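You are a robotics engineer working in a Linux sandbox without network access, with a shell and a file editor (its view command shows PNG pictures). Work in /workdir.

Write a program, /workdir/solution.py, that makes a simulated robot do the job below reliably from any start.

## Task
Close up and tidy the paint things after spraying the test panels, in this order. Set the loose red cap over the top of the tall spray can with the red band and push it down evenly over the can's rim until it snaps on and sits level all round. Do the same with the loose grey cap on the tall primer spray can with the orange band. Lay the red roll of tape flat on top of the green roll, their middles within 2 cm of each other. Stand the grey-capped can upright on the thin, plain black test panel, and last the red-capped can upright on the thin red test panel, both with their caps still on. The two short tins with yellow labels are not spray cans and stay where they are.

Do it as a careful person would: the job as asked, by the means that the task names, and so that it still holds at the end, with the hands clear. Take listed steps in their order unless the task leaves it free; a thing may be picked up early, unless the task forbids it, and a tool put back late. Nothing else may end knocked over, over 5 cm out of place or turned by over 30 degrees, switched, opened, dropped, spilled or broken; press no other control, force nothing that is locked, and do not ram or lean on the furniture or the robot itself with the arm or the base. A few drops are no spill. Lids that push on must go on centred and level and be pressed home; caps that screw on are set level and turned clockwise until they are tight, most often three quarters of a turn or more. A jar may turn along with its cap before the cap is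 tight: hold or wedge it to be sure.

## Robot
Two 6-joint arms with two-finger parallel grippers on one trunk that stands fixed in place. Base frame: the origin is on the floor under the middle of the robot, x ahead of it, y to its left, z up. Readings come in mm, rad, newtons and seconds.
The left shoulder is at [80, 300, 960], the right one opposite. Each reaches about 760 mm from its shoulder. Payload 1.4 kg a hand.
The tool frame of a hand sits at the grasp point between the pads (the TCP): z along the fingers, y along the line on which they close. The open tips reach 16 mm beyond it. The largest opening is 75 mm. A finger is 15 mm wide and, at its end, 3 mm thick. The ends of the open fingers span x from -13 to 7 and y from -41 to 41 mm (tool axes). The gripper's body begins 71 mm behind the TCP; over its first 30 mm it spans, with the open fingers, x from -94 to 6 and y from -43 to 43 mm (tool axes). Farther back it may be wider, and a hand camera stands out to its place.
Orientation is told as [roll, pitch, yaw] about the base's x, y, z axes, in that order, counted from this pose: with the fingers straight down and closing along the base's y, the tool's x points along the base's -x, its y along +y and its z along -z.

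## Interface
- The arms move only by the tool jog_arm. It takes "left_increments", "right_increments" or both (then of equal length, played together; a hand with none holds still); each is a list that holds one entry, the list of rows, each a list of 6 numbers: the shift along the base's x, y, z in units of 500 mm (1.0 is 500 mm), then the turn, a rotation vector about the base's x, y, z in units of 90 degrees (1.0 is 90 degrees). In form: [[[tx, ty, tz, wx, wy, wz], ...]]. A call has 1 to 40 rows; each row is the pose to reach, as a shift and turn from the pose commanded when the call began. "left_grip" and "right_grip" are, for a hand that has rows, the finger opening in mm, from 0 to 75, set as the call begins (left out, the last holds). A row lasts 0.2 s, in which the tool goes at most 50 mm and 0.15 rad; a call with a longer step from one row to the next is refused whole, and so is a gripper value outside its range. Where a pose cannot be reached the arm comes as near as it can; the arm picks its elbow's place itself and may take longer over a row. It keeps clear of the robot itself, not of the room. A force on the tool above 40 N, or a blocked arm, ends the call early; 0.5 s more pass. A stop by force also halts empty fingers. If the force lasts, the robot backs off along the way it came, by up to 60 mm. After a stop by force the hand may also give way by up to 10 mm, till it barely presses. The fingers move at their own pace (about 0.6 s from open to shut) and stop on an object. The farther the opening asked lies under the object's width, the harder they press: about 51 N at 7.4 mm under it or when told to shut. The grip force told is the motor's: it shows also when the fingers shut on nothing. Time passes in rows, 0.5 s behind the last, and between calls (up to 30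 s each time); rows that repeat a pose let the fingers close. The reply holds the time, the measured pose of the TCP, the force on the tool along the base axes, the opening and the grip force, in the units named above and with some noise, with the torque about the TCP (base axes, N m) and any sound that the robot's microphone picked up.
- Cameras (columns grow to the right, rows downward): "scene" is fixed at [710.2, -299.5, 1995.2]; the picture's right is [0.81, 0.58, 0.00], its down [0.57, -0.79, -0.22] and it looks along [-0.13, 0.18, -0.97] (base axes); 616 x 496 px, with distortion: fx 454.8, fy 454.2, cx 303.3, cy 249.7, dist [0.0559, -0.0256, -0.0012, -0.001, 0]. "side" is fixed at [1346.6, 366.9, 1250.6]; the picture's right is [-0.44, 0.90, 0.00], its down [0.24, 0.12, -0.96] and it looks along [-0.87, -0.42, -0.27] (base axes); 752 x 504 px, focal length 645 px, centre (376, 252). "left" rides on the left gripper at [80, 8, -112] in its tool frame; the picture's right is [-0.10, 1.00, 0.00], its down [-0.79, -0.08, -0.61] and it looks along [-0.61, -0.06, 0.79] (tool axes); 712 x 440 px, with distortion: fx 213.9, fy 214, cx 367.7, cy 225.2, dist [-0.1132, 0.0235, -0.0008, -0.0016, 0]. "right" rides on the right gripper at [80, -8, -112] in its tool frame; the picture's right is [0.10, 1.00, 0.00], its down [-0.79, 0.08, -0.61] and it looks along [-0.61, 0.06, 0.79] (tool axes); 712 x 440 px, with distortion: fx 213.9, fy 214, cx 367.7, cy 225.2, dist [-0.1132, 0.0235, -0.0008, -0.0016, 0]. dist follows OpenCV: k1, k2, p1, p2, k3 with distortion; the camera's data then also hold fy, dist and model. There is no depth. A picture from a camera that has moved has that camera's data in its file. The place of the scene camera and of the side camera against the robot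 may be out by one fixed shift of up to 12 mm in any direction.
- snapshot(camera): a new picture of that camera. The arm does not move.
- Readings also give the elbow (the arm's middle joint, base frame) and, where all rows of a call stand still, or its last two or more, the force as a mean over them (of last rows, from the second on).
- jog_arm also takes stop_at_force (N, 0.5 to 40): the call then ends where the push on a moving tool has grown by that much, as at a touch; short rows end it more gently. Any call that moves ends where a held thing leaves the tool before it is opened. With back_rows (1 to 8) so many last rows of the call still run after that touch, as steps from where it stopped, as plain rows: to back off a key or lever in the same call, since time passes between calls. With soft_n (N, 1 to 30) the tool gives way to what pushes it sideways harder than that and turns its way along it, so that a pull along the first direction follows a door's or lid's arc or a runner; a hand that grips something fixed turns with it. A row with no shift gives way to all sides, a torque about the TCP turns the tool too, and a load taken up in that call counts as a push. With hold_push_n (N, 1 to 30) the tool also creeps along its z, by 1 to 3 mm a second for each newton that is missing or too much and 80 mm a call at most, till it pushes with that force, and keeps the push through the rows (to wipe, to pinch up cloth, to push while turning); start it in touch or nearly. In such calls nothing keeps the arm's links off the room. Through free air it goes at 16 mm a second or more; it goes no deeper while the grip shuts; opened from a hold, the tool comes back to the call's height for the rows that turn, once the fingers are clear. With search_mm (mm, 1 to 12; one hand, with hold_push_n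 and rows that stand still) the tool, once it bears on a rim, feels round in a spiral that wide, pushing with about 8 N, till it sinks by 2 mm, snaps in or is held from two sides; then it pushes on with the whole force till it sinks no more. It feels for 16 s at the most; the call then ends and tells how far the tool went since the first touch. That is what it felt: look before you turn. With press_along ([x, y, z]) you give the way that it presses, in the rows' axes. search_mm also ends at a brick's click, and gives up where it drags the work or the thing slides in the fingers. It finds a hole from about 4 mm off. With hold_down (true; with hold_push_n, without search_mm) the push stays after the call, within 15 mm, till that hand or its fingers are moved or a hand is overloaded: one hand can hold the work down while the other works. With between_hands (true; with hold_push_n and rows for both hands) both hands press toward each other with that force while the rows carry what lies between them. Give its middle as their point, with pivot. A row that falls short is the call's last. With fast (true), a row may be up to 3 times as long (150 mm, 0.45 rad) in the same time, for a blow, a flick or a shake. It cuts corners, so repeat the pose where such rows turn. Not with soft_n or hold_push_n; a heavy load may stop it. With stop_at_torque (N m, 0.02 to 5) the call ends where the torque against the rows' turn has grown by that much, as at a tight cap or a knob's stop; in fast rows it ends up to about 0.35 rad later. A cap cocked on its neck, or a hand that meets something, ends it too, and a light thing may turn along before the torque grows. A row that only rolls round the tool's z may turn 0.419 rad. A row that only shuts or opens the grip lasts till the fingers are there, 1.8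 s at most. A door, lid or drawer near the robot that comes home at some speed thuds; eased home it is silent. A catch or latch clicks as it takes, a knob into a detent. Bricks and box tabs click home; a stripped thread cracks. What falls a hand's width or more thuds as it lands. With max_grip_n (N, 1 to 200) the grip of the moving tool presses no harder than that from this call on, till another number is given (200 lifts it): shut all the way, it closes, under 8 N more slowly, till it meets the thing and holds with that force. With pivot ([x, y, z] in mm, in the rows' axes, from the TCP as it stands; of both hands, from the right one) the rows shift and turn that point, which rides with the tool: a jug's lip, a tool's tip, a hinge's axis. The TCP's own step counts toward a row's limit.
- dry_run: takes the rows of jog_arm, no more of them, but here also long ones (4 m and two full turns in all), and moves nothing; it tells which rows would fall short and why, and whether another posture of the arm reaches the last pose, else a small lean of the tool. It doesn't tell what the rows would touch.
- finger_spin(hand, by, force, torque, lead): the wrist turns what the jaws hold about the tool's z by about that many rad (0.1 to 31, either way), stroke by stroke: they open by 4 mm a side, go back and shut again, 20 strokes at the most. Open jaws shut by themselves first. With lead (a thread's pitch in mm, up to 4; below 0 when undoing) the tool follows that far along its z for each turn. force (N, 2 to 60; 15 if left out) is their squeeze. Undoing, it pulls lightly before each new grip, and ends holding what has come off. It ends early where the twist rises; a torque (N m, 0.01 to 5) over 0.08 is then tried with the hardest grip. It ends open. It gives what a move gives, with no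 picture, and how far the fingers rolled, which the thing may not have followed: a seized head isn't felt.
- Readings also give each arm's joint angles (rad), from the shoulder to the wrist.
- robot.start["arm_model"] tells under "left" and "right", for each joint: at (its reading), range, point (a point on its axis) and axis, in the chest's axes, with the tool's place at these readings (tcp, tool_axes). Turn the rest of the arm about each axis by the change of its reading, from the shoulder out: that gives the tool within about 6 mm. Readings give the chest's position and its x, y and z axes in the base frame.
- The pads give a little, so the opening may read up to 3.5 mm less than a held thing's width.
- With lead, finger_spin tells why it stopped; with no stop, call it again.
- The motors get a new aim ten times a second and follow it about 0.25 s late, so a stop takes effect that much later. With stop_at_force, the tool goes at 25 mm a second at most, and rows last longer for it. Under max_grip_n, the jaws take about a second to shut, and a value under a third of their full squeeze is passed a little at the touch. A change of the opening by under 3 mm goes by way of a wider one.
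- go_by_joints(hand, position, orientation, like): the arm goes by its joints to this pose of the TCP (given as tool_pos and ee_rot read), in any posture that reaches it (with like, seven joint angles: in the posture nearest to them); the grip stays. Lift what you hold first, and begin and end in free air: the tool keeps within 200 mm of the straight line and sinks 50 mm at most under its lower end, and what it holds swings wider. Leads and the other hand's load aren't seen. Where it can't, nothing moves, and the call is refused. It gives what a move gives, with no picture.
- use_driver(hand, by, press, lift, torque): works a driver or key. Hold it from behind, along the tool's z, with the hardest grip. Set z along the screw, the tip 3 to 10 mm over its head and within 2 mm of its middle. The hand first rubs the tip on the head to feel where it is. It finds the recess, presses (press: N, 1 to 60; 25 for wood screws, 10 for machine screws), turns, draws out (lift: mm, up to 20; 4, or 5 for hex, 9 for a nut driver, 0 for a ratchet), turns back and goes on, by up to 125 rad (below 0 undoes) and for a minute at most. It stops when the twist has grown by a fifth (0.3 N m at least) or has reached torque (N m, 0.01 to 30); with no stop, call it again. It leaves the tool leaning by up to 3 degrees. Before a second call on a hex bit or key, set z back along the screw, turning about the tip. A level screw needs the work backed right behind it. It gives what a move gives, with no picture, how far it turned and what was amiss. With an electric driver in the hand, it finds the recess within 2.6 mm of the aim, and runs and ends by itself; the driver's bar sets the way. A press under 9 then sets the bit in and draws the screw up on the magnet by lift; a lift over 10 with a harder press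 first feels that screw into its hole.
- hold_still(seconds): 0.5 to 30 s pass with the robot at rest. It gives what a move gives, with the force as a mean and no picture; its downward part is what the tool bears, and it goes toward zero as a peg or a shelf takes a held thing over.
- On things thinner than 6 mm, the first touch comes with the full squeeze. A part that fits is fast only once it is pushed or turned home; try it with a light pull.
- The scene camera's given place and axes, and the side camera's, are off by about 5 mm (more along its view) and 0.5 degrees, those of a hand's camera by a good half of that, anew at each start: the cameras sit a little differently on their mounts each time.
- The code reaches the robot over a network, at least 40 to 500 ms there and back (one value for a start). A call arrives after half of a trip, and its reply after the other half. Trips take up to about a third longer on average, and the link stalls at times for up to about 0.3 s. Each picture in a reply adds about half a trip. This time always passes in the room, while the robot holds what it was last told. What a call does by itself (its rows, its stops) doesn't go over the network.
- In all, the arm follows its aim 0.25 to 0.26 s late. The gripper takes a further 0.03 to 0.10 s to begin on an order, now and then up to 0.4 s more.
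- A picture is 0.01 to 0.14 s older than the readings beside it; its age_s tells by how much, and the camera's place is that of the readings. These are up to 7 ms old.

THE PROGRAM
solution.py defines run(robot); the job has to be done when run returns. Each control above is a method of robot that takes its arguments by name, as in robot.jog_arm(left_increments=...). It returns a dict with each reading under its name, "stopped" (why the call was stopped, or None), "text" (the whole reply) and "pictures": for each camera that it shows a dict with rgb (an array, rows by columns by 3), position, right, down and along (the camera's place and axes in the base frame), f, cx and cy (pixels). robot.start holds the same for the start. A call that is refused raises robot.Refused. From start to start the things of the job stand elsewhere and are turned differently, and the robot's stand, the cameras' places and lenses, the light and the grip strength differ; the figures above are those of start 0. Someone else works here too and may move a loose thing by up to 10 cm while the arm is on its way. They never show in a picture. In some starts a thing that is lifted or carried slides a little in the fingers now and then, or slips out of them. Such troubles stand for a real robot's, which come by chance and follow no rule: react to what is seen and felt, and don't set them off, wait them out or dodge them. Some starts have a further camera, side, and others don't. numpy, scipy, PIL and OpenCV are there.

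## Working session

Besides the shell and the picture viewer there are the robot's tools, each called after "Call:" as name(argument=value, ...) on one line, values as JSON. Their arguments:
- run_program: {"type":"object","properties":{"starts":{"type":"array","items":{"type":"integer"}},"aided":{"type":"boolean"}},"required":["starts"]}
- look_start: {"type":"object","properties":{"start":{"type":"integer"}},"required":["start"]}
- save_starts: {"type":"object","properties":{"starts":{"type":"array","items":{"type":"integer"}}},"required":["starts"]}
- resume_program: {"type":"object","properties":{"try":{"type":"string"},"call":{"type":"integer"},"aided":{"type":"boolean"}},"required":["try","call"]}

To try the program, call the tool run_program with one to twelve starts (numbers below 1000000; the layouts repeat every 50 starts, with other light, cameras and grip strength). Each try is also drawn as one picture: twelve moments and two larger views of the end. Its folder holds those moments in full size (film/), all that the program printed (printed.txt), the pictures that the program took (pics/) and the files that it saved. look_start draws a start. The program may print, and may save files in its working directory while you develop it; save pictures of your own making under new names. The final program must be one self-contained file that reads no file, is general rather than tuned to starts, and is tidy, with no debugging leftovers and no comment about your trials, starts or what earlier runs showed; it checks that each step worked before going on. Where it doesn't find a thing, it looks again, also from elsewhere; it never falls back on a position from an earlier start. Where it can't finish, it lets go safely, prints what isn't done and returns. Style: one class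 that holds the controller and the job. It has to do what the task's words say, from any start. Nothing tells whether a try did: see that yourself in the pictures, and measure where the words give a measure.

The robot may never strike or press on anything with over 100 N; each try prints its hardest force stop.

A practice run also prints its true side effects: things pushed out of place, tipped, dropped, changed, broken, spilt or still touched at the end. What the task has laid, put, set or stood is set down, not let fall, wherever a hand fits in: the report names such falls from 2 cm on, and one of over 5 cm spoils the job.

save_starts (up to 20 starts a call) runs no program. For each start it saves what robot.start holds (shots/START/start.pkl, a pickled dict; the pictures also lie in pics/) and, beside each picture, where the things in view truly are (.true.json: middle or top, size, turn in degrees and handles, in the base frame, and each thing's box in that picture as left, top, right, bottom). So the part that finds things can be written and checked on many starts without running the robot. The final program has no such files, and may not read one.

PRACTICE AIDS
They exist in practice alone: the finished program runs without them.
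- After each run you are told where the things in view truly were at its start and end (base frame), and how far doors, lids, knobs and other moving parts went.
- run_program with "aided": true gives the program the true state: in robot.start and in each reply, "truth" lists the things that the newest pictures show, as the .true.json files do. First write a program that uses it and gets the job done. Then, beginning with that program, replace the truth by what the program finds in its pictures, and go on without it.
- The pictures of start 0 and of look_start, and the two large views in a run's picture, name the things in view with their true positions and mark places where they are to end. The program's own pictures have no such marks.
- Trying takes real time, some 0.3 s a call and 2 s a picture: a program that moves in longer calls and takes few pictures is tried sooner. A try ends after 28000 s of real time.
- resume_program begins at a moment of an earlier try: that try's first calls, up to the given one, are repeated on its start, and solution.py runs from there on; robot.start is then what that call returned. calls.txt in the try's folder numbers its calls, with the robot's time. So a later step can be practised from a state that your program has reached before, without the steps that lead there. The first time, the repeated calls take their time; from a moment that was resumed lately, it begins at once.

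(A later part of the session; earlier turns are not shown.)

```bash
cd /workdir && cat src/a_core.py
```

```text
"""Cap two spray cans, stack two rolls of tape and stand the cans on their test panels.

Things are found by fitting their outlines to the pictures. One Kalman filter holds their
places together with the errors of the arms and cameras, and every grasp and set-down is
steered by the hand's own camera. Lengths are in mm, angles in rad, poses 4 x 4 matrices.
"""
from contextlib import suppress
from itertools import product
from types import SimpleNamespace

import cv2
import numpy as np
from numpy.linalg import inv, norm
from scipy.linalg import block_diag
from scipy.sparse.csgraph import dijkstra
from scipy.spatial import ConvexHull
from scipy.spatial.transform import Rotation

DEG = np.pi / 180
TABLE = 850.0
HANDS = ("left", "right")

# Outlines of the round things from the foot up: radius, height, whether the ring there shows
# as a line, and the colour of the wall that follows ("own" is the thing's colour).
CAP = [(0, 0, 0, ""), (32.3, 0, 1, "own"), (32, 22, 0, "own"), (31.6, 47, 0, ""),
       (31, 49.7, 0, ""), (29.8, 50.8, 0, ""), (27.3, 51.2, 0, "own"), (0, 51.2, 0, "")]
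TIN = [(0, 0, 0, ""), (36.9, 0.3, 0, ""), (36.9, 3, 0, ""), (35.9, 5, 0, "yellow"),
       (35.9, 31, 0, ""), (35.9, 67, 0, ""), (36.7, 68.5, 0, ""), (36.7, 71, 0, ""), (35, 72, 0, "")]
BODY = [(0, 0, 0, ""), (32.2, 0.3, 0, ""), (32, 4.7, 1, ""), (32, 135, 0, "band"), (32, 141, 0, "band")]
DOME = [(31.2, 145.7, 1, ""), (31, 147.7, 0, ""), (27, 155, 0, ""), (22.5, 160.5, 0, ""),
        (16.3, 164.5, 0, ""), (16.3, 167, 0, ""), (7.7, 167, 0, ""), (7.7, 177.5, 0, ""),
        (0, 177.5, 0, "")]
TAPE = [(0, 0, 0, ""), (31, 0.2, 1, "own"), (31, 19.5, 0, "own"), (20.4, 19.5, 1, ""),
        (17.3, 19.5, 1, ""), (0, 19.5, 0, "")]
PANEL = (49.8, 37.3, 5.0)
TIN_TOP, SEAT = 72.0, 147.0
CAPPED = BODY + DOME[:1] + [(r, z + SEAT, 0, colour) for r, z, _, colour in CAP[1:]]

# Edge of an open finger as the hand's camera sees it, and the finger's bulk (tool frame).
FINGER_EDGE = [(-40.7, 37.5, -35), (-6.9, 37.5, 16), (6.5, 37.5, 16), (6.5, 40.5, 16),
               (8.5, 43.6, -12.5), (8, 48.3, -22.4)]
FINGER_ROOT = [(7, 59, -45), (7, 64, -68), (7, 37.5, -68), (-62, 37.5, -68), (-62, 60, -68)]
PALM = list(product((-94, 7), (-64, 64), (-58, -190)))
# Balls (x, y, z, radius) that fill the fingers, and the rest of the hand with its camera.
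FINGER_BALLS = [(0, 36, 8, 8), (-6, 34, -14, 13), (-16, 38, -38, 22)]
BODY_BALLS = [(-20, 35, -80, 28), (-65, 35, -80, 28), (-44, 0, -125, 36), (-44, 0, -165, 40),
              (35, 0, -118, 14), (80, 6, -116, 19)]
JOINTS = [0, 1, 3, 4, 5, 6]  # of the seven readings, those of the joints that move
STIFFNESS = np.array([80, 80, 80, 10, 10, 10]) * 1000.0  # N mm per rad
FRICTION = np.array([2.5, 8.5, 6.5, 7, 3.5, 4]) / 1000  # rad by which a joint trails its aim
PLAY = np.array([0.8, 0.8, 0.8, 4.0, 1.7, 2.3]) * DEG  # how far a joint may lie from its reading
# Middle and half width of each colour's range of hues, in degrees.
HUES = {"red": (-2, 13), "orange": (25, 11), "yellow": (50, 14), "green": (125, 40)}


# ---------------------------------------------------------------- poses

def rotation(vector):
    return cv2.Rodrigues(np.asarray(vector, float))[0]


def pose(turn=np.eye(3), place=(0, 0, 0)):
    result = np.eye(4)
    result[:3, :3], result[:3, 3] = turn, place
    return result


def carry(frame, points):
    """Points that are given in a frame, in the outer axes."""
    return np.asarray(points) @ frame[:3, :3].T + frame[:3, 3]


def shifted(frame, step):
    """The pose after a shift and a turn about its own origin, both in the outer axes."""
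    return pose(rotation(step[3:]) @ frame[:3, :3], frame[:3, 3] + step[:3])


def offset(frame, origin):
    """The step that takes origin to frame."""
    turn = Rotation.from_matrix(frame[:3, :3] @ origin[:3, :3].T).as_rotvec()
    return np.r_[frame[:3, 3] - origin[:3, 3], turn]


def square(matrix):
    """The true rotation that is nearest to a rounded one."""
    return Rotation.from_matrix(matrix).as_matrix()


def spread(frame, shifts, turns, lever=(0, 0, 0)):
    """Covariance of a step, lever away from frame, from deviations along and about its axes."""
    root = np.kron(np.eye(2), frame[:3, :3]) * np.r_[shifts, np.multiply(turns, DEG)]
    root[:3] += np.cross(root[3:].T, lever).T
    return root @ root.T


def facing(heading, pitch):
    """Axes of a tool that points along heading, pitch below the level, with its jaws level."""
    return rotation([0, 0, heading]) @ rotation([0, np.pi / 2 + pitch, 0])


def grip_at(height, pitch, lead=0.0):
    """Pose in the tool's frame of an upright thing gripped at that height, lead ahead of the TCP."""
    return inv(pose(facing(0, pitch), (-lead, 0, height)))


def cap_grip(pitch):
    return grip_at(28, pitch)


def can_grip(pitch):
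    return grip_at(94, pitch, 3)


def tape_grip(pitch):
    """The fingers' lowest corners meet the roll's sides, just clear of the table."""
    sin, cos = np.sin(pitch), np.cos(pitch)
    return grip_at(3 + 16 * sin + 7 * cos, pitch, 16 * cos - 7 * sin - 1)


def heading_of(tool):
    return np.arctan2(-tool[0, 1], tool[1, 1])


def tool_for(grip, place, heading):
    """Pose of the tool at which a thing that sits at grip in the hand stands upright at place."""
    tool = inv(grip)
    return pose(rotation([0, 0, heading - heading_of(tool)]), place) @ tool


def backed(tool, back, up):
    """The pose drawn back along its heading, and raised."""
    ahead = np.cross(tool[:3, 1], [0, 0, 1])
    return pose(tool[:3, :3], tool[:3, 3] - back * ahead / norm(ahead) + [0, 0, up])


def in_steps(stations, stride):
    """Poses along straight lines through the stations, easing in and out of each line."""
    poses = []
    for start, end in zip(stations, stations[1:]):
        step = offset(end, start)
        count = 3 + int(1.5 * max(norm(step[:3]), 300 * norm(step[3:])) / stride)
        share = np.arange(1, count + 1) / count
        poses += [shifted(start, step * s) for s in share ** 2 * (3 - 2 * share)]
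    return poses


# How each kind of thing is handled: the grip, its pitches by preference (degrees), the weight (N),
# the stations (back, up) at which the hand looks on its way to the grasp and to the set-down,
# and how closely it must be lined up there.
CAP_STYLE = SimpleNamespace(
    grip=cap_grip, pitches=(25, 20, 15, 11, 7, 3, 36, 42, 50), weight=0.0,
    grasp=[(100, 60), (60, 35), (28, 12)], drop=[(45, 55), (0, 48), (0, 22)], tolerance=1.5)
TAPE_STYLE = SimpleNamespace(
    grip=tape_grip, pitches=(65, 57, 50, 43, 36, 30), weight=0.0,
    grasp=[(35, 100), (15, 55), (4, 24)], drop=[(20, 55), (0, 35), (0, 18)], tolerance=2.0)
CAN_STYLE = SimpleNamespace(
    grip=can_grip, pitches=(18, 14, 10, 6, 2), weight=4.1,
    grasp=[(165, 40), (80, 15), (35, 0)], drop=[(70, 40), (0, 35), (0, 20)], tolerance=3.0)
# Places (x, y, z) and headings and pitches (degrees) from which the left hand views the table;
# the right hand mirrors them. The first is where the arms wait.
LOOKOUTS = [((350, 260, 1090), -8, 42), ((400, 140, 1130), -12, 48), ((380, 440, 1100), -22, 44)]


# ---------------------------------------------------------------- arms

def make_arm(model, chest):
    """An arm's kinematic model in the base frame; its elbow is kept short of the straight."""
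    points = carry(chest, model["point"])[JOINTS]
    axes = np.array(model["axis"])[JOINTS] @ chest[:3, :3].T
    limits, zero = np.array(model["range"], float)[JOINTS], np.array(model["at"])[JOINTS]
    upper, lower = (link / norm(link) for link in np.diff(points[1:4], axis=0))
    limits[2, 0] = max(limits[2, 0], zero[2] - np.arccos(upper @ lower) + 0.1)
    return SimpleNamespace(points=points, axes=axes / norm(axes, axis=1, keepdims=True),
                           limits=limits, zero=zero,
                           tool=chest @ pose(square(np.array(model["tool_axes"]).T), model["tcp"]))


def chain(arm, joints):
    """Pose of the tool, and the points and directions of the joints' axes."""
    turn, shift, points, axes = np.eye(3), np.zeros(3), [], []
    for point, axis, angle in zip(arm.points, arm.axes, joints - arm.zero):
        points.append(turn @ point + shift)
        axes.append(turn @ axis)
        turn = turn @ rotation(axis * angle)
        shift = points[-1] - turn @ point
    return pose(turn, shift) @ arm.tool, np.array(points), np.array(axes)


def forward(arm, joints):
    return chain(arm, joints)[0]


def arm_doubt(arm):
    """Covariance of the joints' errors and of the shift that makes up for them in the rest posture."""
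    tool, points, axes = chain(arm, arm.zero)
    slope = np.c_[np.cross(axes, tool[:3, 3] - points).T, np.eye(3)]
    return inv(np.diag(np.r_[PLAY, 40, 3, 10] ** -2) + slope.T @ slope / 3 ** 2)


def solve(arm, goal, joints, margin=0.0):
    """Joint angles for a pose of the tool, and by how many mm they miss it."""
    for _ in range(25):
        tool, points, axes = chain(arm, joints)
        miss = offset(goal, tool) * [1, 1, 1, 200, 200, 200]
        if norm(miss) < 0.03:
            break
        slope = np.c_[np.cross(axes, tool[:3, 3] - points), 200 * axes]
        step = slope @ np.linalg.solve(slope.T @ slope + 20 * np.eye(6), miss)
        joints = (joints + step * min(1, 0.4 / abs(step).max())).clip(
            arm.limits[:, 0] + margin, arm.limits[:, 1] - margin)
    return joints, norm(miss)


def aim_for(arm, joints, lift):
    """The pose to command so that the soft joints come to these angles, lifting with that force."""
    tool, points, axes = chain(arm, joints)
    lean = lift * np.cross(axes, tool[:3, 3] - points)[:, 2] / STIFFNESS
    return forward(arm, joints + lean + FRICTION * arm.drift)


# ---------------------------------------------------------------- shapes

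def round_shape(profile, **colours):
    """A solid of revolution, with samples of its coloured walls and its convex hull."""
    radius, height, lines = (np.array([row[k] for row in profile], float) for k in range(3))
    angles = np.linspace(0, 2 * np.pi, 16, endpoint=False)
    ring = np.c_[np.cos(angles), np.sin(angles), np.zeros(16)]
    paint = []
    for (r0, z0, _, colour), (r1, z1, _, _) in zip(profile, profile[1:]):
        if colour:
            normal = ring * (z1 - z0) + [0, 0, r0 - r1]
            paint.append((colours.get(colour, colour),
                          ring * (r0 + r1) / 2 + [0, 0, (z0 + z1) / 2], normal))
    corners = np.vstack([ring * r + [0, 0, z] for r, z in zip(radius, height)])
    return SimpleNamespace(outline=lambda eye, gap: round_outline(radius, height, lines, eye, gap),
                           paint=paint, hull=hull(corners), radius=radius.max(),
                           height=height.max(), round=True)


def round_outline(radius, height, lines, eye, gap):
    """Points and tangents of the silhouette and the marked rings, as seen from eye."""
    far, bearing = np.hypot(eye[0], eye[1]), np.arctan2(eye[1], eye[0])
    dr, dz = np.diff(radius), np.diff(height)
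    length = np.hypot(dr, dz)
    reach, limit = dz * far, dz * radius[:-1] + dr * (eye[2] - height[:-1])
    parts = []
    for k in np.flatnonzero(abs(reach) > abs(limit)):
        count = int(length[k] / gap + 0.6)
        along = (np.arange(count) + 0.5) / max(count, 1)
        for side in (1, -1):
            angle = bearing + side * np.arccos(limit[k] / reach[k])
            out = np.array([np.cos(angle), np.sin(angle), 0])
            run = out * dr[k] + [0, 0, dz[k]]
            points = out * radius[k] + [0, 0, height[k]] + along[:, None] * run
            parts.append(np.c_[points, np.tile(run / length[k], (count, 1))])
    for k in range(1, len(length)):
        angle = np.linspace(0, 2 * np.pi, int(2 * np.pi * radius[k] / gap), endpoint=False)
        below, above = (reach[j] * np.cos(angle) > limit[j] for j in (k - 1, k))
        angle = bearing + angle[below | above if lines[k] else below ^ above]
        cos, sin = np.cos(angle), np.sin(angle)
        parts.append(np.c_[radius[k] * cos, radius[k] * sin, height[k] + 0 * cos, -sin, cos, 0 * cos])
    edge = np.vstack(parts)
    rays = eye - edge[:, :3]
    rays /= norm(rays, axis=1, keepdims=True)
    probes = edge[:, None, :3] + rays[:, None] * np.geomspace(1.5, 55, 10)[:, None]
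    order = np.argsort(height, kind="stable")
    wall = np.interp(probes[..., 2], height[order], radius[order], left=0, right=0)
    return edge[~(norm(probes[..., :2], axis=2) < wall - 0.4).any(1)]


def line_outline(corners, gap):
    parts = []
    for start, end in zip(corners, corners[1:]):
        run = np.subtract(end, start)
        count = max(1, int(norm(run) / gap))
        along = (np.arange(count)[:, None] + 0.5) / count
        parts.append(np.c_[start + along * run, np.tile(run / norm(run), (count, 1))])
    return np.vstack(parts)


def panel_shape(colour):
    """A thin plate, outlined by its far top edges and its near bottom edges."""
    top = np.array([(1, 1, 1), (-1, 1, 1), (-1, -1, 1), (1, -1, 1), (1, 1, 1)]) * PANEL

    def outline(eye, gap):
        edge = line_outline(top, gap)
        outward = np.cross(edge[:, 3:], [0, 0, 1])
        edge[((eye - edge[:, :3]) * outward).sum(1) > 0, 2] = 0
        return edge

    face = np.array(list(product(np.linspace(-0.8, 0.8, 5), (-0.7, 0, 0.7), [1]))) * PANEL
    return SimpleNamespace(outline=outline, paint=[(colour, face, 0 * face + [0, 0, 30])],
                           hull=hull(np.vstack([top, top * [1, 1, 0]])),
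                           radius=PANEL[0], height=PANEL[2], round=False)


def finger_shape():
    def outline(_, gap):
        return np.vstack([line_outline(np.array(FINGER_EDGE) * [1, side, 1], gap)
                          for side in (1, -1)])

    return SimpleNamespace(outline=outline, paint=[], height=0.0)


def hull(points):
    """Planes of the convex hull; a point lies inside where all give it a negative value."""
    return np.unique(ConvexHull(points).equations.round(4), axis=0)


def link_hulls(points, tool):
    """Generous solids round an arm's links and its hand, each with the pose of its planes."""
    cube = np.array(list(product((-45, 45), repeat=3)))
    links = [np.vstack([start + cube, end + cube]) for start, end in zip(points[1:4], points[2:5])]
    fingers = list(product((-62, 10), (-55, 55), (-60, 16)))
    camera = list(product((0, 105), (-30, 30), (-90, -140)))
    return ([(np.eye(4), hull(link)) for link in links]
            + [(tool, hull(part)) for part in (PALM, fingers, camera)])


def behind(points, eye, planes):
    """Which of the points the convex solid, with a thin margin, hides from eye."""
    outside = points @ planes[:, :3].T + planes[:, 3] - 1.5
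    slope = (points - eye) @ planes[:, :3].T + 1e-9
    cross = outside / slope
    enter = np.where(slope > 0, cross, 0).max(1).clip(0)
    return enter < np.where(slope < 0, cross, 1).min(1).clip(None, 1)


# ---------------------------------------------------------------- pictures

def project(view, points):
    """Pixels of points that are given in the camera's frame."""
    depth = np.maximum(points[..., 2], 1.0)
    x, y = ((points[..., k] / depth).clip(-3, 3) for k in (0, 1))
    k1, k2, p1, p2, k3 = view.lens
    r2 = x * x + y * y
    gain = 1 + r2 * (k1 + r2 * (k2 + r2 * k3))
    u = x * gain + 2 * p1 * x * y + p2 * (r2 + 2 * x * x)
    v = y * gain + 2 * p2 * x * y + p1 * (r2 + 2 * y * y)
    return np.stack([u, v], -1) * view.focal + view.centre


def sample(image, pixels):
    grid = pixels.reshape(len(pixels), -1, 2).astype(np.float32)
    values = cv2.remap(image, grid, None, cv2.INTER_LINEAR)
    return values.reshape(pixels.shape[:-1] + image.shape[2:])


def make_view(picture):
    axes = square(np.array([picture[key] for key in ("right", "down", "along")]).T)
    return SimpleNamespace(
        image=cv2.GaussianBlur(np.asarray(picture["rgb"], np.float32) / 255, (0, 0), 0.6),
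        given=pose(axes, picture["position"]), lens=np.float32(picture.get("dist", [0] * 5)),
        focal=np.float32([picture["f"], picture.get("fy", picture["f"])]),
        centre=np.float32([picture["cx"], picture["cy"]]), fields={})


def table_samples(view, ahead):
    """Colours of the table's plane along a line from right to left at each distance ahead."""
    spots = np.array([[(x, y, TABLE) for y in range(-500, 500, 10)] for x in ahead])
    return sample(view.image, project(view, carry(inv(view.given), spots)))


def table_white(view):
    """Colour of the bare table, which most of the work area shows."""
    values = table_samples(view, range(460, 700, 10)).reshape(-1, 3)
    values = values[values.min(1) > 0]
    return np.median(values[values.sum(1) >= np.median(values.sum(1))], axis=0)


def table_front(view):
    """How far ahead the light table begins."""
    ahead = np.arange(250, 600, 5)
    light = table_samples(view, ahead).sum(2)
    return ahead[2 + np.median(light[4:] - light[:-4], axis=1).argmax()]


def develop(view, white):
    """Add the colour maps and the thinned, oriented edges to a view."""
    view.image = image = (view.image / white).astype(np.float32)
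    hue, saturation, value = cv2.split(cv2.cvtColor(image, cv2.COLOR_RGB2HSV))
    vivid = ((saturation - 0.2) / 0.2).clip(0, 1) * (value / 0.1 - 0.5).clip(0, 1)
    view.colours = {name: vivid * ((width - abs((hue - middle + 180) % 360 - 180)) / 5 + 0.5).clip(0, 1)
                    for name, (middle, width) in HUES.items()}
    view.colours["grey"] = (1 - vivid) * (np.minimum(value - 0.2, 0.95 - value) / 0.1).clip(0, 1)
    view.colours["black"] = (1 - vivid) * ((0.6 - value) / 0.25).clip(0, 1)
    dx, dy = (cv2.Sobel(image, cv2.CV_32F, *order) / 8 for order in ((1, 0), (0, 1)))
    double = np.dstack([(dx * dx - dy * dy).sum(2), (2 * dx * dy).sum(2)])
    power = norm(double, axis=2, keepdims=True)
    ridge = cv2.Canny((dx * 4000).astype(np.int16), (dy * 4000).astype(np.int16), 25, 25,
                      L2gradient=True)
    view.edges = double / (power + 0.02 ** 2) * (ridge[..., None] > 0)


def edge_field(view, blur):
    if blur not in view.fields:
        view.fields[blur] = cv2.GaussianBlur(view.edges, (0, 0), blur) * np.float32(2.5 * blur)
    return view.fields[blur]


def in_sight(view, points, blockers):
    """Which points lie inside the picture and behind none of the blockers."""
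    pixels = project(view, points)
    size = np.array(view.image.shape[1::-1])
    seen = ((pixels > 3) & (pixels < size - 4)).all(1)
    seen &= norm(points[:, :2], axis=1) < 1.9 * points[:, 2]
    for frame, planes in blockers:
        back = inv(frame)
        seen &= ~behind(carry(back, points), back[:3, 3], planes)
    return seen


def render(view, shape, frame, blockers, spacing):
    """What the camera should see of a shape: its outline, and spots of its colours."""
    eye = inv(frame)[:3, 3]
    gap = max(1.2, spacing * norm(eye - [0, 0, shape.height / 2]) / view.focal[0])
    edge = shape.outline(eye, gap)
    points = carry(frame, edge[:, :3])
    seen = in_sight(view, points, blockers)
    if seen.sum() < 12:
        return None
    points, tangents = points[seen], edge[seen, 3:] @ frame[:3, :3].T
    pixels = project(view, points)
    run = project(view, points + 0.2 * tangents) - pixels
    normals = run[:, ::-1] * [-1, 1] / (norm(run, axis=1, keepdims=True) + 1e-9)
    slope = np.stack([((project(view, points + 0.1 * axis) - pixels) * normals).sum(1) / 0.1
                      for axis in np.eye(3)], 1)
    spots = []
    for colour, places, normal in shape.paint:  # a normal is as long as its patch is wide
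        rays = eye - places
        breadth = (rays * normal).sum(1) * view.focal[0] / (rays * rays).sum(1)
        upright = (rays * normal).sum(1) / norm(rays, axis=1) / norm(normal, axis=1)
        weight = np.minimum((breadth - 1) / 2, upright - 0.15)
        places = carry(frame, places)
        keep = (weight > 0) & in_sight(view, places, blockers)
        if keep.any():
            spots.append((colour, places[keep], weight[keep]))
    return SimpleNamespace(points=points, pixels=pixels, normals=normals, spots=spots,
                           jacobian=np.c_[slope, np.cross(points - frame[:3, 3], slope)],
                           share=seen.mean(), origin=frame[:3, 3])


def rate(view, model, steps, blur):
    """Agreement of edges and of colours with the model, for each small step of its pose."""
    turns = Rotation.from_rotvec(steps[:, 3:]).as_matrix().transpose(0, 2, 1).astype(np.float32)
    places = (steps[:, None, :3] + model.origin).astype(np.float32)

    def pixels(points):
        return project(view, (points - model.origin).astype(np.float32) @ turns + places)

    nx, ny = model.normals.T
    field = sample(edge_field(view, blur), pixels(model.points))
    edges = (field[..., 0] * (nx * nx - ny * ny) + field[..., 1] * 2 * nx * ny).clip(-0.5, 1)
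    colour, total = np.zeros(len(steps)), 0.0
    for name, points, weight in model.spots:
        colour += sample(view.colours[name], pixels(points)) @ weight
        total += weight.sum()
    return edges.mean(1), (colour + 0.25) / (total + 0.5)


def scan(view, model, covariance, pitch, extent=3.0, budget=4000):
    """Best step on a grid that covers the covariance; gives the grid cell's covariance too."""
    root = np.linalg.cholesky(covariance)
    motion = model.jacobian @ root
    sizes, axes = np.linalg.eigh(motion.T @ motion / len(motion))
    sizes = np.sqrt(sizes.clip(1e-9))
    while np.prod(2 * np.round(extent * sizes / pitch) + 1) > 2 * budget:
        pitch *= 1.1
    ticks = [np.arange(-n, n + 1) * pitch / size
             for size, n in zip(sizes, np.round(extent * sizes / pitch))]
    grid = np.stack(np.meshgrid(*ticks), -1).reshape(-1, 6)
    grid = grid[norm(grid, axis=1) <= 1.25 * extent]
    steps = grid @ (root @ axes).T
    edges, colour = rate(view, model, steps, max(1.0, round(1.4 * pitch) / 2))
    scores = edges + 0.45 * colour - 0.01 * (grid * grid).sum(1) * (extent > 2)
    cell = root @ axes * np.minimum(1, 0.5 * pitch / sizes)
    return scores.max(), steps[scores.argmax()], cell @ cell.T


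def edge_gaps(view, model, reach):
    """Distance along each outline normal to the likeliest edge, and how much that edge counts."""
    ticks = np.arange(-reach - 1.5, reach + 1.6, 0.5)
    across = model.normals[:, None, None] * ticks[:, None, None]
    along = (model.normals[:, ::-1] * [1, -1])[:, None, None] * np.array([[-1.0], [0], [1]])
    strips = (sample(view.image, model.pixels[:, None, None] + across + along) ** 2.2).mean(2)
    slope, ticks = norm(strips[:, 2:] - strips[:, :-2], axis=2), ticks[2:-2]
    before, here, after = slope[:, :-2], slope[:, 1:-1], slope[:, 2:]
    light = strips[:, 2:-2].mean(2) + 0.003
    peaks = here * (here >= before) * (here > after) / (2.2 * light ** 0.55)
    best = np.arange(len(peaks)), (np.sqrt(peaks) * np.exp(-(ticks / reach) ** 2)).argmax(1)
    fine = (before - after)[best] / ((before - 2 * here + after)[best] - 1e-9) / 4
    return ticks[best[1]] + fine.clip(-0.5, 0.5), (peaks[best] / 0.05).clip(0, 1)


def locate(view, shape, guess, covariance, blockers=()):
    """Fit a shape near its guessed pose in the camera's frame; None if it is out of sight."""
    frame, cell = guess, covariance
    for spacing, pitch in ((5, 2.0), (4, 1.0), (4, 0.7)):
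        model = render(view, shape, frame, blockers, spacing)
        if model is None:
            return None
        _, step, cell = scan(view, model, cell, pitch, budget=2500)
        frame = shifted(frame, step)
    prior = np.diag([0, 0, 0, 0, 0, 0, 0.3 ** -2])  # the last unknown is a swell of the outline
    prior[:6, :6] = inv(covariance)
    for reach in (3, 2.5, 2, 2):
        model = render(view, shape, frame, blockers, 2.5)
        if model is None:
            return None
        gaps, trust = edge_gaps(view, model, reach)
        middle = project(view, carry(frame, [0, 0, shape.height / 2]))
        slope = np.c_[model.jacobian, np.sign(((model.pixels - middle) * model.normals).sum(1))]
        step, drift = np.zeros(7), np.r_[offset(frame, guess), 0]
        for _ in range(4):
            weight = trust / (1 + ((gaps - slope @ step) / (0.45 * reach)) ** 2) ** 2
            weighted = slope.T * weight * min(2.0, 80 / len(gaps))
            step = np.linalg.solve(weighted @ slope + prior, weighted @ gaps - prior @ drift)
        frame = shifted(frame, step[:6])
    edges, colour = rate(view, model, step[None, :6], 1.0)
    prior, posterior = prior[:6, :6], inv(weighted @ slope + prior)[:6, :6]
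    drift = offset(frame, guess)
    return SimpleNamespace(frame=frame, information=inv(posterior) - prior, pull=prior @ drift,
                           surprise=np.sqrt(drift @ prior @ drift), edges=edges[0],
                           colour=colour[0], share=model.share, count=len(gaps),
                           score=edges[0] + 0.25 * colour[0])


def sweep(view, shape, camera, height, places, size, blockers):
    """Search square patches of the table for an upright shape; best (score, x, y, yaw) first."""
    back, found = inv(camera), []
    yaws = [0.0] if shape.round else np.arange(0, 180, 30) * DEG
    for place, yaw in product(places, yaws):
        frame = back @ pose(rotation([0, 0, yaw]), [*place, height])
        model = render(view, shape, frame, blockers, 4)
        if model is not None and model.share > 0.4:
            patch = spread(back, (size / 3, size / 3, 0.01), (0.01, 0.01, 0.01 if shape.round else 10))
            score, step, _ = scan(view, model, patch, 1.5, extent=1.7, budget=1500)
            frame = camera @ shifted(frame, step)
            turn = np.arctan2(frame[1, 0], frame[0, 0])
            found.append(((score - 0.4) * model.share, frame[0, 3], frame[1, 3], turn))
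    return sorted(found, reverse=True)
```

```bash
cd /workdir && cat src/b_job.py
```

```text
# ---------------------------------------------------------------- the job

class Setback(Exception):
    """A step cannot go on as planned."""


class Stop(Setback):
    """The robot has ended a move early."""


class PaintJob:
    """The controller of both arms, the map of the table, and the job's steps."""

    def __init__(self, robot):
        self.robot, self.readings = robot, dict(robot.start)
        self.things, self.whites, self.front, self.sounds, self.begun = {}, {}, None, "", False
        self.slots = {"left": np.arange(9), "right": np.arange(9, 18), "scene": np.arange(18, 24)}
        self.add("red cap", round_shape(CAP, own="red"), CAP_STYLE, "red can", tin="red cap's tin")
        self.add("green tape", round_shape(TAPE, own="green"))
        self.add("red tape", round_shape(TAPE, own="red"), TAPE_STYLE, "green tape", tint=0.7)
        self.add("red panel", panel_shape("red"))
        self.add("black panel", panel_shape("black"))
        for colour, band, panel in (("red", "red", "red panel"), ("grey", "orange", "black panel")):
            self.add(colour + " can", round_shape(BODY + DOME, band=band), CAN_STYLE, panel,
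                     seat=SEAT, capped=round_shape(CAPPED, band=band, own=colour))
        self.add("grey cap", round_shape(CAP, own="grey"), CAP_STYLE, "grey can", tin="grey cap's tin")
        self.add("red cap's tin", round_shape(TIN))
        self.add("grey cap's tin", round_shape(TIN))
        chest = pose(square(np.array(robot.start["chest axes"]).T), robot.start["chest position"])
        self.arms = {hand: make_arm(robot.start["arm_model"][hand], chest) for hand in HANDS}
        for hand, arm in self.arms.items():
            arm.name, arm.held, arm.mount, arm.looked = hand, None, None, None
            self.read_joints(arm)
            arm.aim, arm.load, arm.sag, arm.drift = forward(arm, arm.joints), 0.0, 0.0, np.zeros(6)
        # The state: joint errors and a shift for each arm, the scene camera's error, the things.
        self.state = np.zeros(24 + 3 * len(self.things))
        self.forget()

    def add(self, name, shape, style=None, goal=None, tin=None, seat=None, capped=None, tint=-1):
        """Enter a thing: goal is what it is to go on, seat the height at which it bears others,
        tint how well its colour must match where its outline could be another thing's."""
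        self.things[name] = SimpleNamespace(
            name=name, shape=shape, style=style, goal=goal, tin=tin, seat=seat or shape.height,
            capped=capped, tint=tint, level=0.0, known=False, grip=None,
            slots=np.arange(3) + 24 + 3 * len(self.things))

    def width(self, arm):
        return self.readings[arm.name + "_gripper_width"]

    def read_joints(self, arm):
        """Take the joint angles from the readings, made to agree with the tool's told pose."""
        turn = Rotation.from_euler("xyz", self.readings[arm.name + "_ee_rot"]).as_matrix()
        told = pose(turn @ facing(0, np.pi / 2), self.readings[arm.name + "_tool_pos"])
        angles = np.array(self.readings[arm.name + "_joint angles"])[JOINTS]
        arm.joints = solve(arm, told, angles)[0]

    # ------------------------------------------------------------ the map

    def forget(self):
        """Begin the map anew; the last places only count as obstacles from here on."""
        self.state[:24] = 0
        self.covariance = block_diag(*map(arm_doubt, self.arms.values()),
                                     np.diag(np.r_[9, 9, 10, [0.6 * DEG] * 3] ** 2),
                                     np.eye(len(self.state) - 24))
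        for thing in self.things.values():
            thing.known = False

    def saved(self):
        return (self.state.copy(), self.covariance.copy(),
                [(thing.level, thing.known) for thing in self.things.values()])

    def restore(self, state, covariance, marks):
        self.state, self.covariance = state.copy(), covariance.copy()
        for thing, (level, known) in zip(self.things.values(), marks):
            thing.level, thing.known = level, known

    def tool(self, arm, joints=None, state=None):
        """Where the tool truly is at these readings of the joints."""
        error = (self.state if state is None else state)[self.slots[arm.name]]
        joints = arm.joints if joints is None else joints
        return pose(place=error[6:]) @ forward(arm, joints + error[:6])

    def joints_for(self, arm, goal, seed, margin):
        """The readings of the joints at which the tool truly is at goal, and the miss in mm."""
        error = self.state[self.slots[arm.name]]
        joints, miss = solve(arm, pose(place=-error[6:]) @ goal, seed + error[:6], margin)
        return joints - error[:6], miss

    def eye(self, view, state=None):
        """Where the camera truly was for this view."""
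        state = self.state if state is None else state
        if view.arm is None:
            return shifted(view.given, state[view.slots])
        return self.tool(view.arm, view.joints, state) @ view.arm.mount

    def stand(self, thing, state=None):
        x, y, yaw = (self.state if state is None else state)[thing.slots]
        return pose(rotation([0, 0, yaw]), (x, y, TABLE + thing.level))

    def place(self, thing, up=0.0):
        return self.stand(thing)[:3, 3] + [0, 0, up]

    def standing(self, *but):
        """The things whose place is known and that no hand holds."""
        return [thing for thing in self.things.values()
                if thing.known and thing.grip is None and all(thing is not one for one in but)]

    def put_on_map(self, thing, place, level, doubt, yaw=0.0):
        """Give a thing a new place, known to within doubt, at that level above the table."""
        slots = thing.slots
        self.state[slots] = [place[0], place[1], yaw]
        self.covariance[slots, :] = self.covariance[:, slots] = 0
        self.covariance[slots, slots] = np.square([doubt, doubt, 1e-3 if thing.shape.round else 0.1])
        thing.level = level

    def loosen(self, slots, doubt):
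        self.covariance[slots, slots] += np.square(doubt)

    def expect(self, view, thing):
        """The thing's pose in the camera's frame, how that hangs on the state, and its doubt."""
        def relative(state):
            return inv(self.eye(view, state)) @ self.stand(thing, state)

        frame, slope = relative(self.state), np.zeros((6, len(self.state)))
        for slot in (*view.slots, *thing.slots):
            nudge = 1e-3 * (np.arange(len(self.state)) == slot)
            slope[:, slot] = offset(relative(self.state + nudge), frame) / 1e-3
        return frame, slope, slope @ self.covariance @ slope.T + spread(frame, [0.4] * 3, [0.2] * 3)

    def fuse(self, view, thing, fit):
        """Iterated Kalman update with the fit of one thing."""
        before = self.state
        for _ in range(2):
            frame, slope, doubt = self.expect(view, thing)
            gain = self.covariance @ slope.T @ inv(np.eye(6) + fit.information @ doubt)
            news = offset(fit.frame, frame) + slope @ (self.state - before)
            self.state = before + gain @ (fit.information @ news + fit.pull)
        after = self.covariance - gain @ fit.information @ slope @ self.covariance
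        self.covariance = (after + after.T) / 2

    # ------------------------------------------------------------ seeing

    def picture(self, camera):
        view = make_view(self.robot.snapshot(camera=camera)["pictures"][camera])
        if camera not in self.whites:
            self.whites[camera] = table_white(view)
        if self.front is None and camera == "scene":
            self.front = table_front(view)
        develop(view, self.whites[camera])
        view.slots, view.arm, view.hand = self.slots[camera], self.arms.get(camera), []
        if view.arm:
            self.attach(view, view.arm)
        view.links = [link for arm in self.arms.values() if arm is not view.arm
                      for link in link_hulls(chain(arm, arm.joints)[1], self.tool(arm))]
        return view

    def attach(self, view, arm):
        """Tie a hand camera's view to its arm's posture and its fingers."""
        if arm.mount is None:
            arm.told = inv(view.given) @ forward(arm, arm.joints)
            fingers = locate(view, finger_shape(), arm.told, spread(arm.told, [3] * 3, [0.05] * 3))
            arm.mount = inv(fingers.frame if fingers and fingers.edges > 0.5 else arm.told)
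        view.joints = arm.joints = solve(arm, view.given @ arm.told, arm.joints)[0]
        if arm.looked is not None:
            moved = abs(arm.joints - arm.looked)
            self.loosen(view.slots[:6], PLAY * 0.3 * np.minimum(1, 0.15 + moved + moved.max()))
        arm.looked = arm.joints
        finger = np.array(FINGER_EDGE + FINGER_ROOT) + [1, self.width(arm) / 2 - 37.5, 1]
        view.hand = [(inv(arm.mount), hull(part)) for part in (finger, finger * [1, -1, 1], PALM)]

    def blockers(self, view, *but):
        """The solids that may hide things, each as its pose in the camera's frame and its hull."""
        solids = [(self.stand(thing), thing.shape.hull) for thing in self.standing(*but)
                  if thing.shape.round]
        solids += [(self.tool(arm) @ arm.held.grip, arm.held.shape.hull)
                   for arm in self.arms.values() if arm.held and all(arm.held is not one for one in but)]
        back = inv(self.eye(view))
        return [(back @ frame, planes) for frame, planes in solids + view.links] + view.hand

    def track(self, view, thing):
        """Fit a thing where the map has it, and take a good fit into the map."""
        frame, _, doubt = self.expect(view, thing)
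        fit = locate(view, thing.shape, frame, doubt, self.blockers(view, thing))
        if fit:
            fit.good = fit.edges > 0.4 and fit.score > 0.6 and fit.surprise < 4.5
            if fit.good:
                self.fuse(view, thing, fit)
        return fit

    def fits(self, thing, views):
        return list(filter(None, (self.track(view, thing) for view in views)))

    def is_gone(self, thing, views):
        """Whether the views speak against a thing's place. What still bears another has stayed."""
        self.loosen(thing.slots[:2], 1.5)
        support = sum(fit.share * min(fit.edges - 0.4, fit.colour - thing.tint)
                      for fit in self.fits(thing, views))
        return support < -0.1 and not any(
            other.level > thing.level and norm((self.place(other) - self.place(thing))[:2]) < 20
            for other in self.standing())

    def evidence(self, thing, views):
        """How strongly the views show this very thing at its place; below 0 they speak against it."""
        fits = self.fits(thing, views)
        if max((fit.colour for fit in fits), default=0) < 0.35:
            return -1.0
        return sum(fit.share ** 2 * max(-0.25, fit.score - 0.55 - 0.1 * max(0, fit.surprise - 4))
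                   for fit in fits)

    def haunts(self, thing, thorough):
        """Where to search for a thing: what to fit with it, its level, the patches and their size."""
        tin, goal = self.things.get(thing.tin), self.things.get(thing.goal)
        table = [patch for patch in product(range(self.front + 50, 850, 100), range(-600, 601, 100))
                 if np.hypot(patch[0] - 60, abs(patch[1]) - 300) < 800]
        if goal and goal.known:
            yield [thing], goal.level + goal.seat, [self.place(goal)[:2]], 50
        elif thing.style is TAPE_STYLE:  # the one roll may hide the other
            yield [thing, goal], goal.seat, table, 100
        if tin:
            yield [thing, tin], tin.seat, table, 100
        if thorough or not tin:
            yield [thing], 0.0, table, 100
        if thorough and self.place(thing)[0]:
            steps = product((-100, -50, 0, 50, 100), repeat=2)
            yield [thing], 0.0, [self.place(thing)[:2] + step for step in steps], 50

    def candidates(self, thing, view, parts, level, patches, size):
        """The likeliest few places (x, y, yaw) in one view that other things leave free."""
        taken = [(self.place(other)[:2], 55) for other in self.standing(*parts)
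                 if other.shape.round == thing.shape.round and other.level + other.seat > level + 3
                 and level + thing.seat > other.level + 3]
        found = []
        for _, x, y, yaw in sweep(view, thing.shape, self.eye(view), TABLE + level, patches, size,
                                  self.blockers(view, *parts)):
            if len(found) < 4 and all(norm(spot - [x, y]) > gap for spot, gap in taken):
                taken.append((np.array([x, y]), 25))
                found.append((x, y, yaw))
        return found

    def find(self, thing, views, thorough):
        """Search for a thing, and map it where the evidence of all the views is best."""
        start = best = self.saved()
        most = 0.2 if thorough else 0.4
        for (parts, level, patches, size), view in product(self.haunts(thing, thorough), views):
            for x, y, yaw in self.candidates(thing, view, parts, level, patches, size):
                evidence = []
                for part, height, doubt in zip(parts, (level, 0.0), (12, 4)):
                    self.put_on_map(part, (x, y), height, doubt, yaw)
                    part.known = True
                    evidence.append(self.evidence(part, sorted(views, key=lambda one: one is not view)))
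                    x, y, _ = self.place(part)
                if evidence[0] > 0.1 and evidence[-1] > -0.2 and sum(evidence) > most:
                    most, best = sum(evidence), self.saved()
                self.restore(*start)
            if most > 0.6 and not thorough:
                break
        self.restore(*best)

    def align(self, view, focus=None, anew=False):
        """Take what a hand's camera shows of focus and the nearest things into the map, and give
        their fits. If they fit badly, the arm's errors are sought anew."""
        eye, start, options = self.eye(view)[:3, 3], self.saved(), []
        marks = sorted(self.standing(),
                       key=lambda thing: (thing is not focus) * norm(self.place(thing) - eye))[:6]
        for first in (None, *marks):  # a wrong first fit misleads all that follow, so each gets its turn
            if first and not anew:
                self.covariance[np.ix_(view.slots, view.slots)] += arm_doubt(view.arm) / 2
                self.loosen(first.slots[:2], 3)
            fits = {thing.name: self.track(view, thing)
                    for thing in sorted(marks, key=lambda thing: thing is not first)}
            seen = list(filter(None, fits.values()))
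            merit = sum(fit.share * (fit.edges - 0.3) for fit in seen if fit.good)
            if not (first or anew) and sum(fit.share * (fit.edges - 0.5) for fit in seen) >= 0:
                return fits
            options.append((merit + 0.1 * (first is None), self.saved(), fits))
            self.restore(*start)
        _, best, fits = max(options, key=lambda option: option[0])
        self.restore(*best)
        return fits

    def register(self, scene, *views):
        """Find the hands' errors from the things that the scene camera shows plainly."""
        for thing in self.things.values():
            if not thing.known and not thing.capped and "tin" not in thing.name:
                self.find(thing, [scene], False)
        for view in views:
            self.align(view, anew=True)
        for thing in self.standing():
            thing.known = False

    def review(self):
        """Check the whole map with all the cameras at rest. Tells whether anything has changed place."""
        self.readings.update(self.robot.hold_still(seconds=1.5))
        for arm in self.arms.values():
            self.read_joints(arm)
        views = [self.picture(camera) for camera in ("scene", *HANDS)]
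        before = [(thing, self.place(thing)) for thing in self.standing()]
        for view in views[1:]:
            self.check_grip(view)
            self.align(view)
        if not before:
            self.register(*views)
        for thing in sorted(self.standing(), key=lambda thing: -thing.level):
            thing.known = not self.is_gone(thing, views)
        for thorough, thing in product((False, True), self.things.values()):
            if not thing.known and thing.grip is None:
                self.find(thing, views, thorough)
        return any(not thing.known or norm(self.place(thing) - place) > 8 for thing, place in before)

    def watch(self):
        """A setback if the scene camera shows that something has been moved."""
        views = [self.picture("scene")]
        if any(self.is_gone(thing, views) for thing in self.standing()) and self.review():
            raise Setback("something on the table has been moved")

    def look(self, arm, focus=None):
        """Update the map from the hand's camera. A setback if focus is not where it was."""
        view = self.picture(arm.name)
        self.check_grip(view)
        if focus:
            self.loosen(focus.slots[:2], 1.5)
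        seen = [name for name, fit in self.align(view, focus).items() if fit and fit.good]
        if focus and focus.name not in seen and (len(seen) < 2 or self.review()):
            raise Setback(f"the {focus.name} is not seen where it was")

    def check_grip(self, view):
        """Measure how a held thing sits in the fingers. It counts as moved only on clear evidence."""
        thing, tool = view.arm.held, inv(view.arm.mount)
        if thing is None:
            return
        blockers = self.blockers(view, thing)

        def attempt(guess, slide, turn):
            doubt = spread(tool, (slide, 0.7, slide), (0.4, turn, 0.4), guess[:3, 3] - tool[:3, 3])
            return locate(view, thing.shape, guess, doubt, blockers)

        guess, needed = tool @ thing.grip, 0.4
        if thing.style.weight:  # a heavy thing may have slid a long way down
            fits = {drop: attempt(guess @ pose(place=(0, 0, -drop)), 3, 1) for drop in range(0, 81, 10)}
            drop = max(fits, key=lambda one: fits[one].score - 0.05 * (one > 0) if fits[one] else -1)
            if drop:
                guess = guess @ pose(place=(0, 0, (inv(guess) @ fits[drop].frame)[2, 3]))
        for slide, turn, lead in ((2.5, 0.1, 0.14), (5, 5, 0.03), (12, 15, 0)):
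            fit = attempt(guess, slide, turn)
            if fit and fit.edges > needed:
                thing.grip = view.arm.mount @ fit.frame
            needed = max(needed, 0.5, fit.edges + lead if fit else 0)
```

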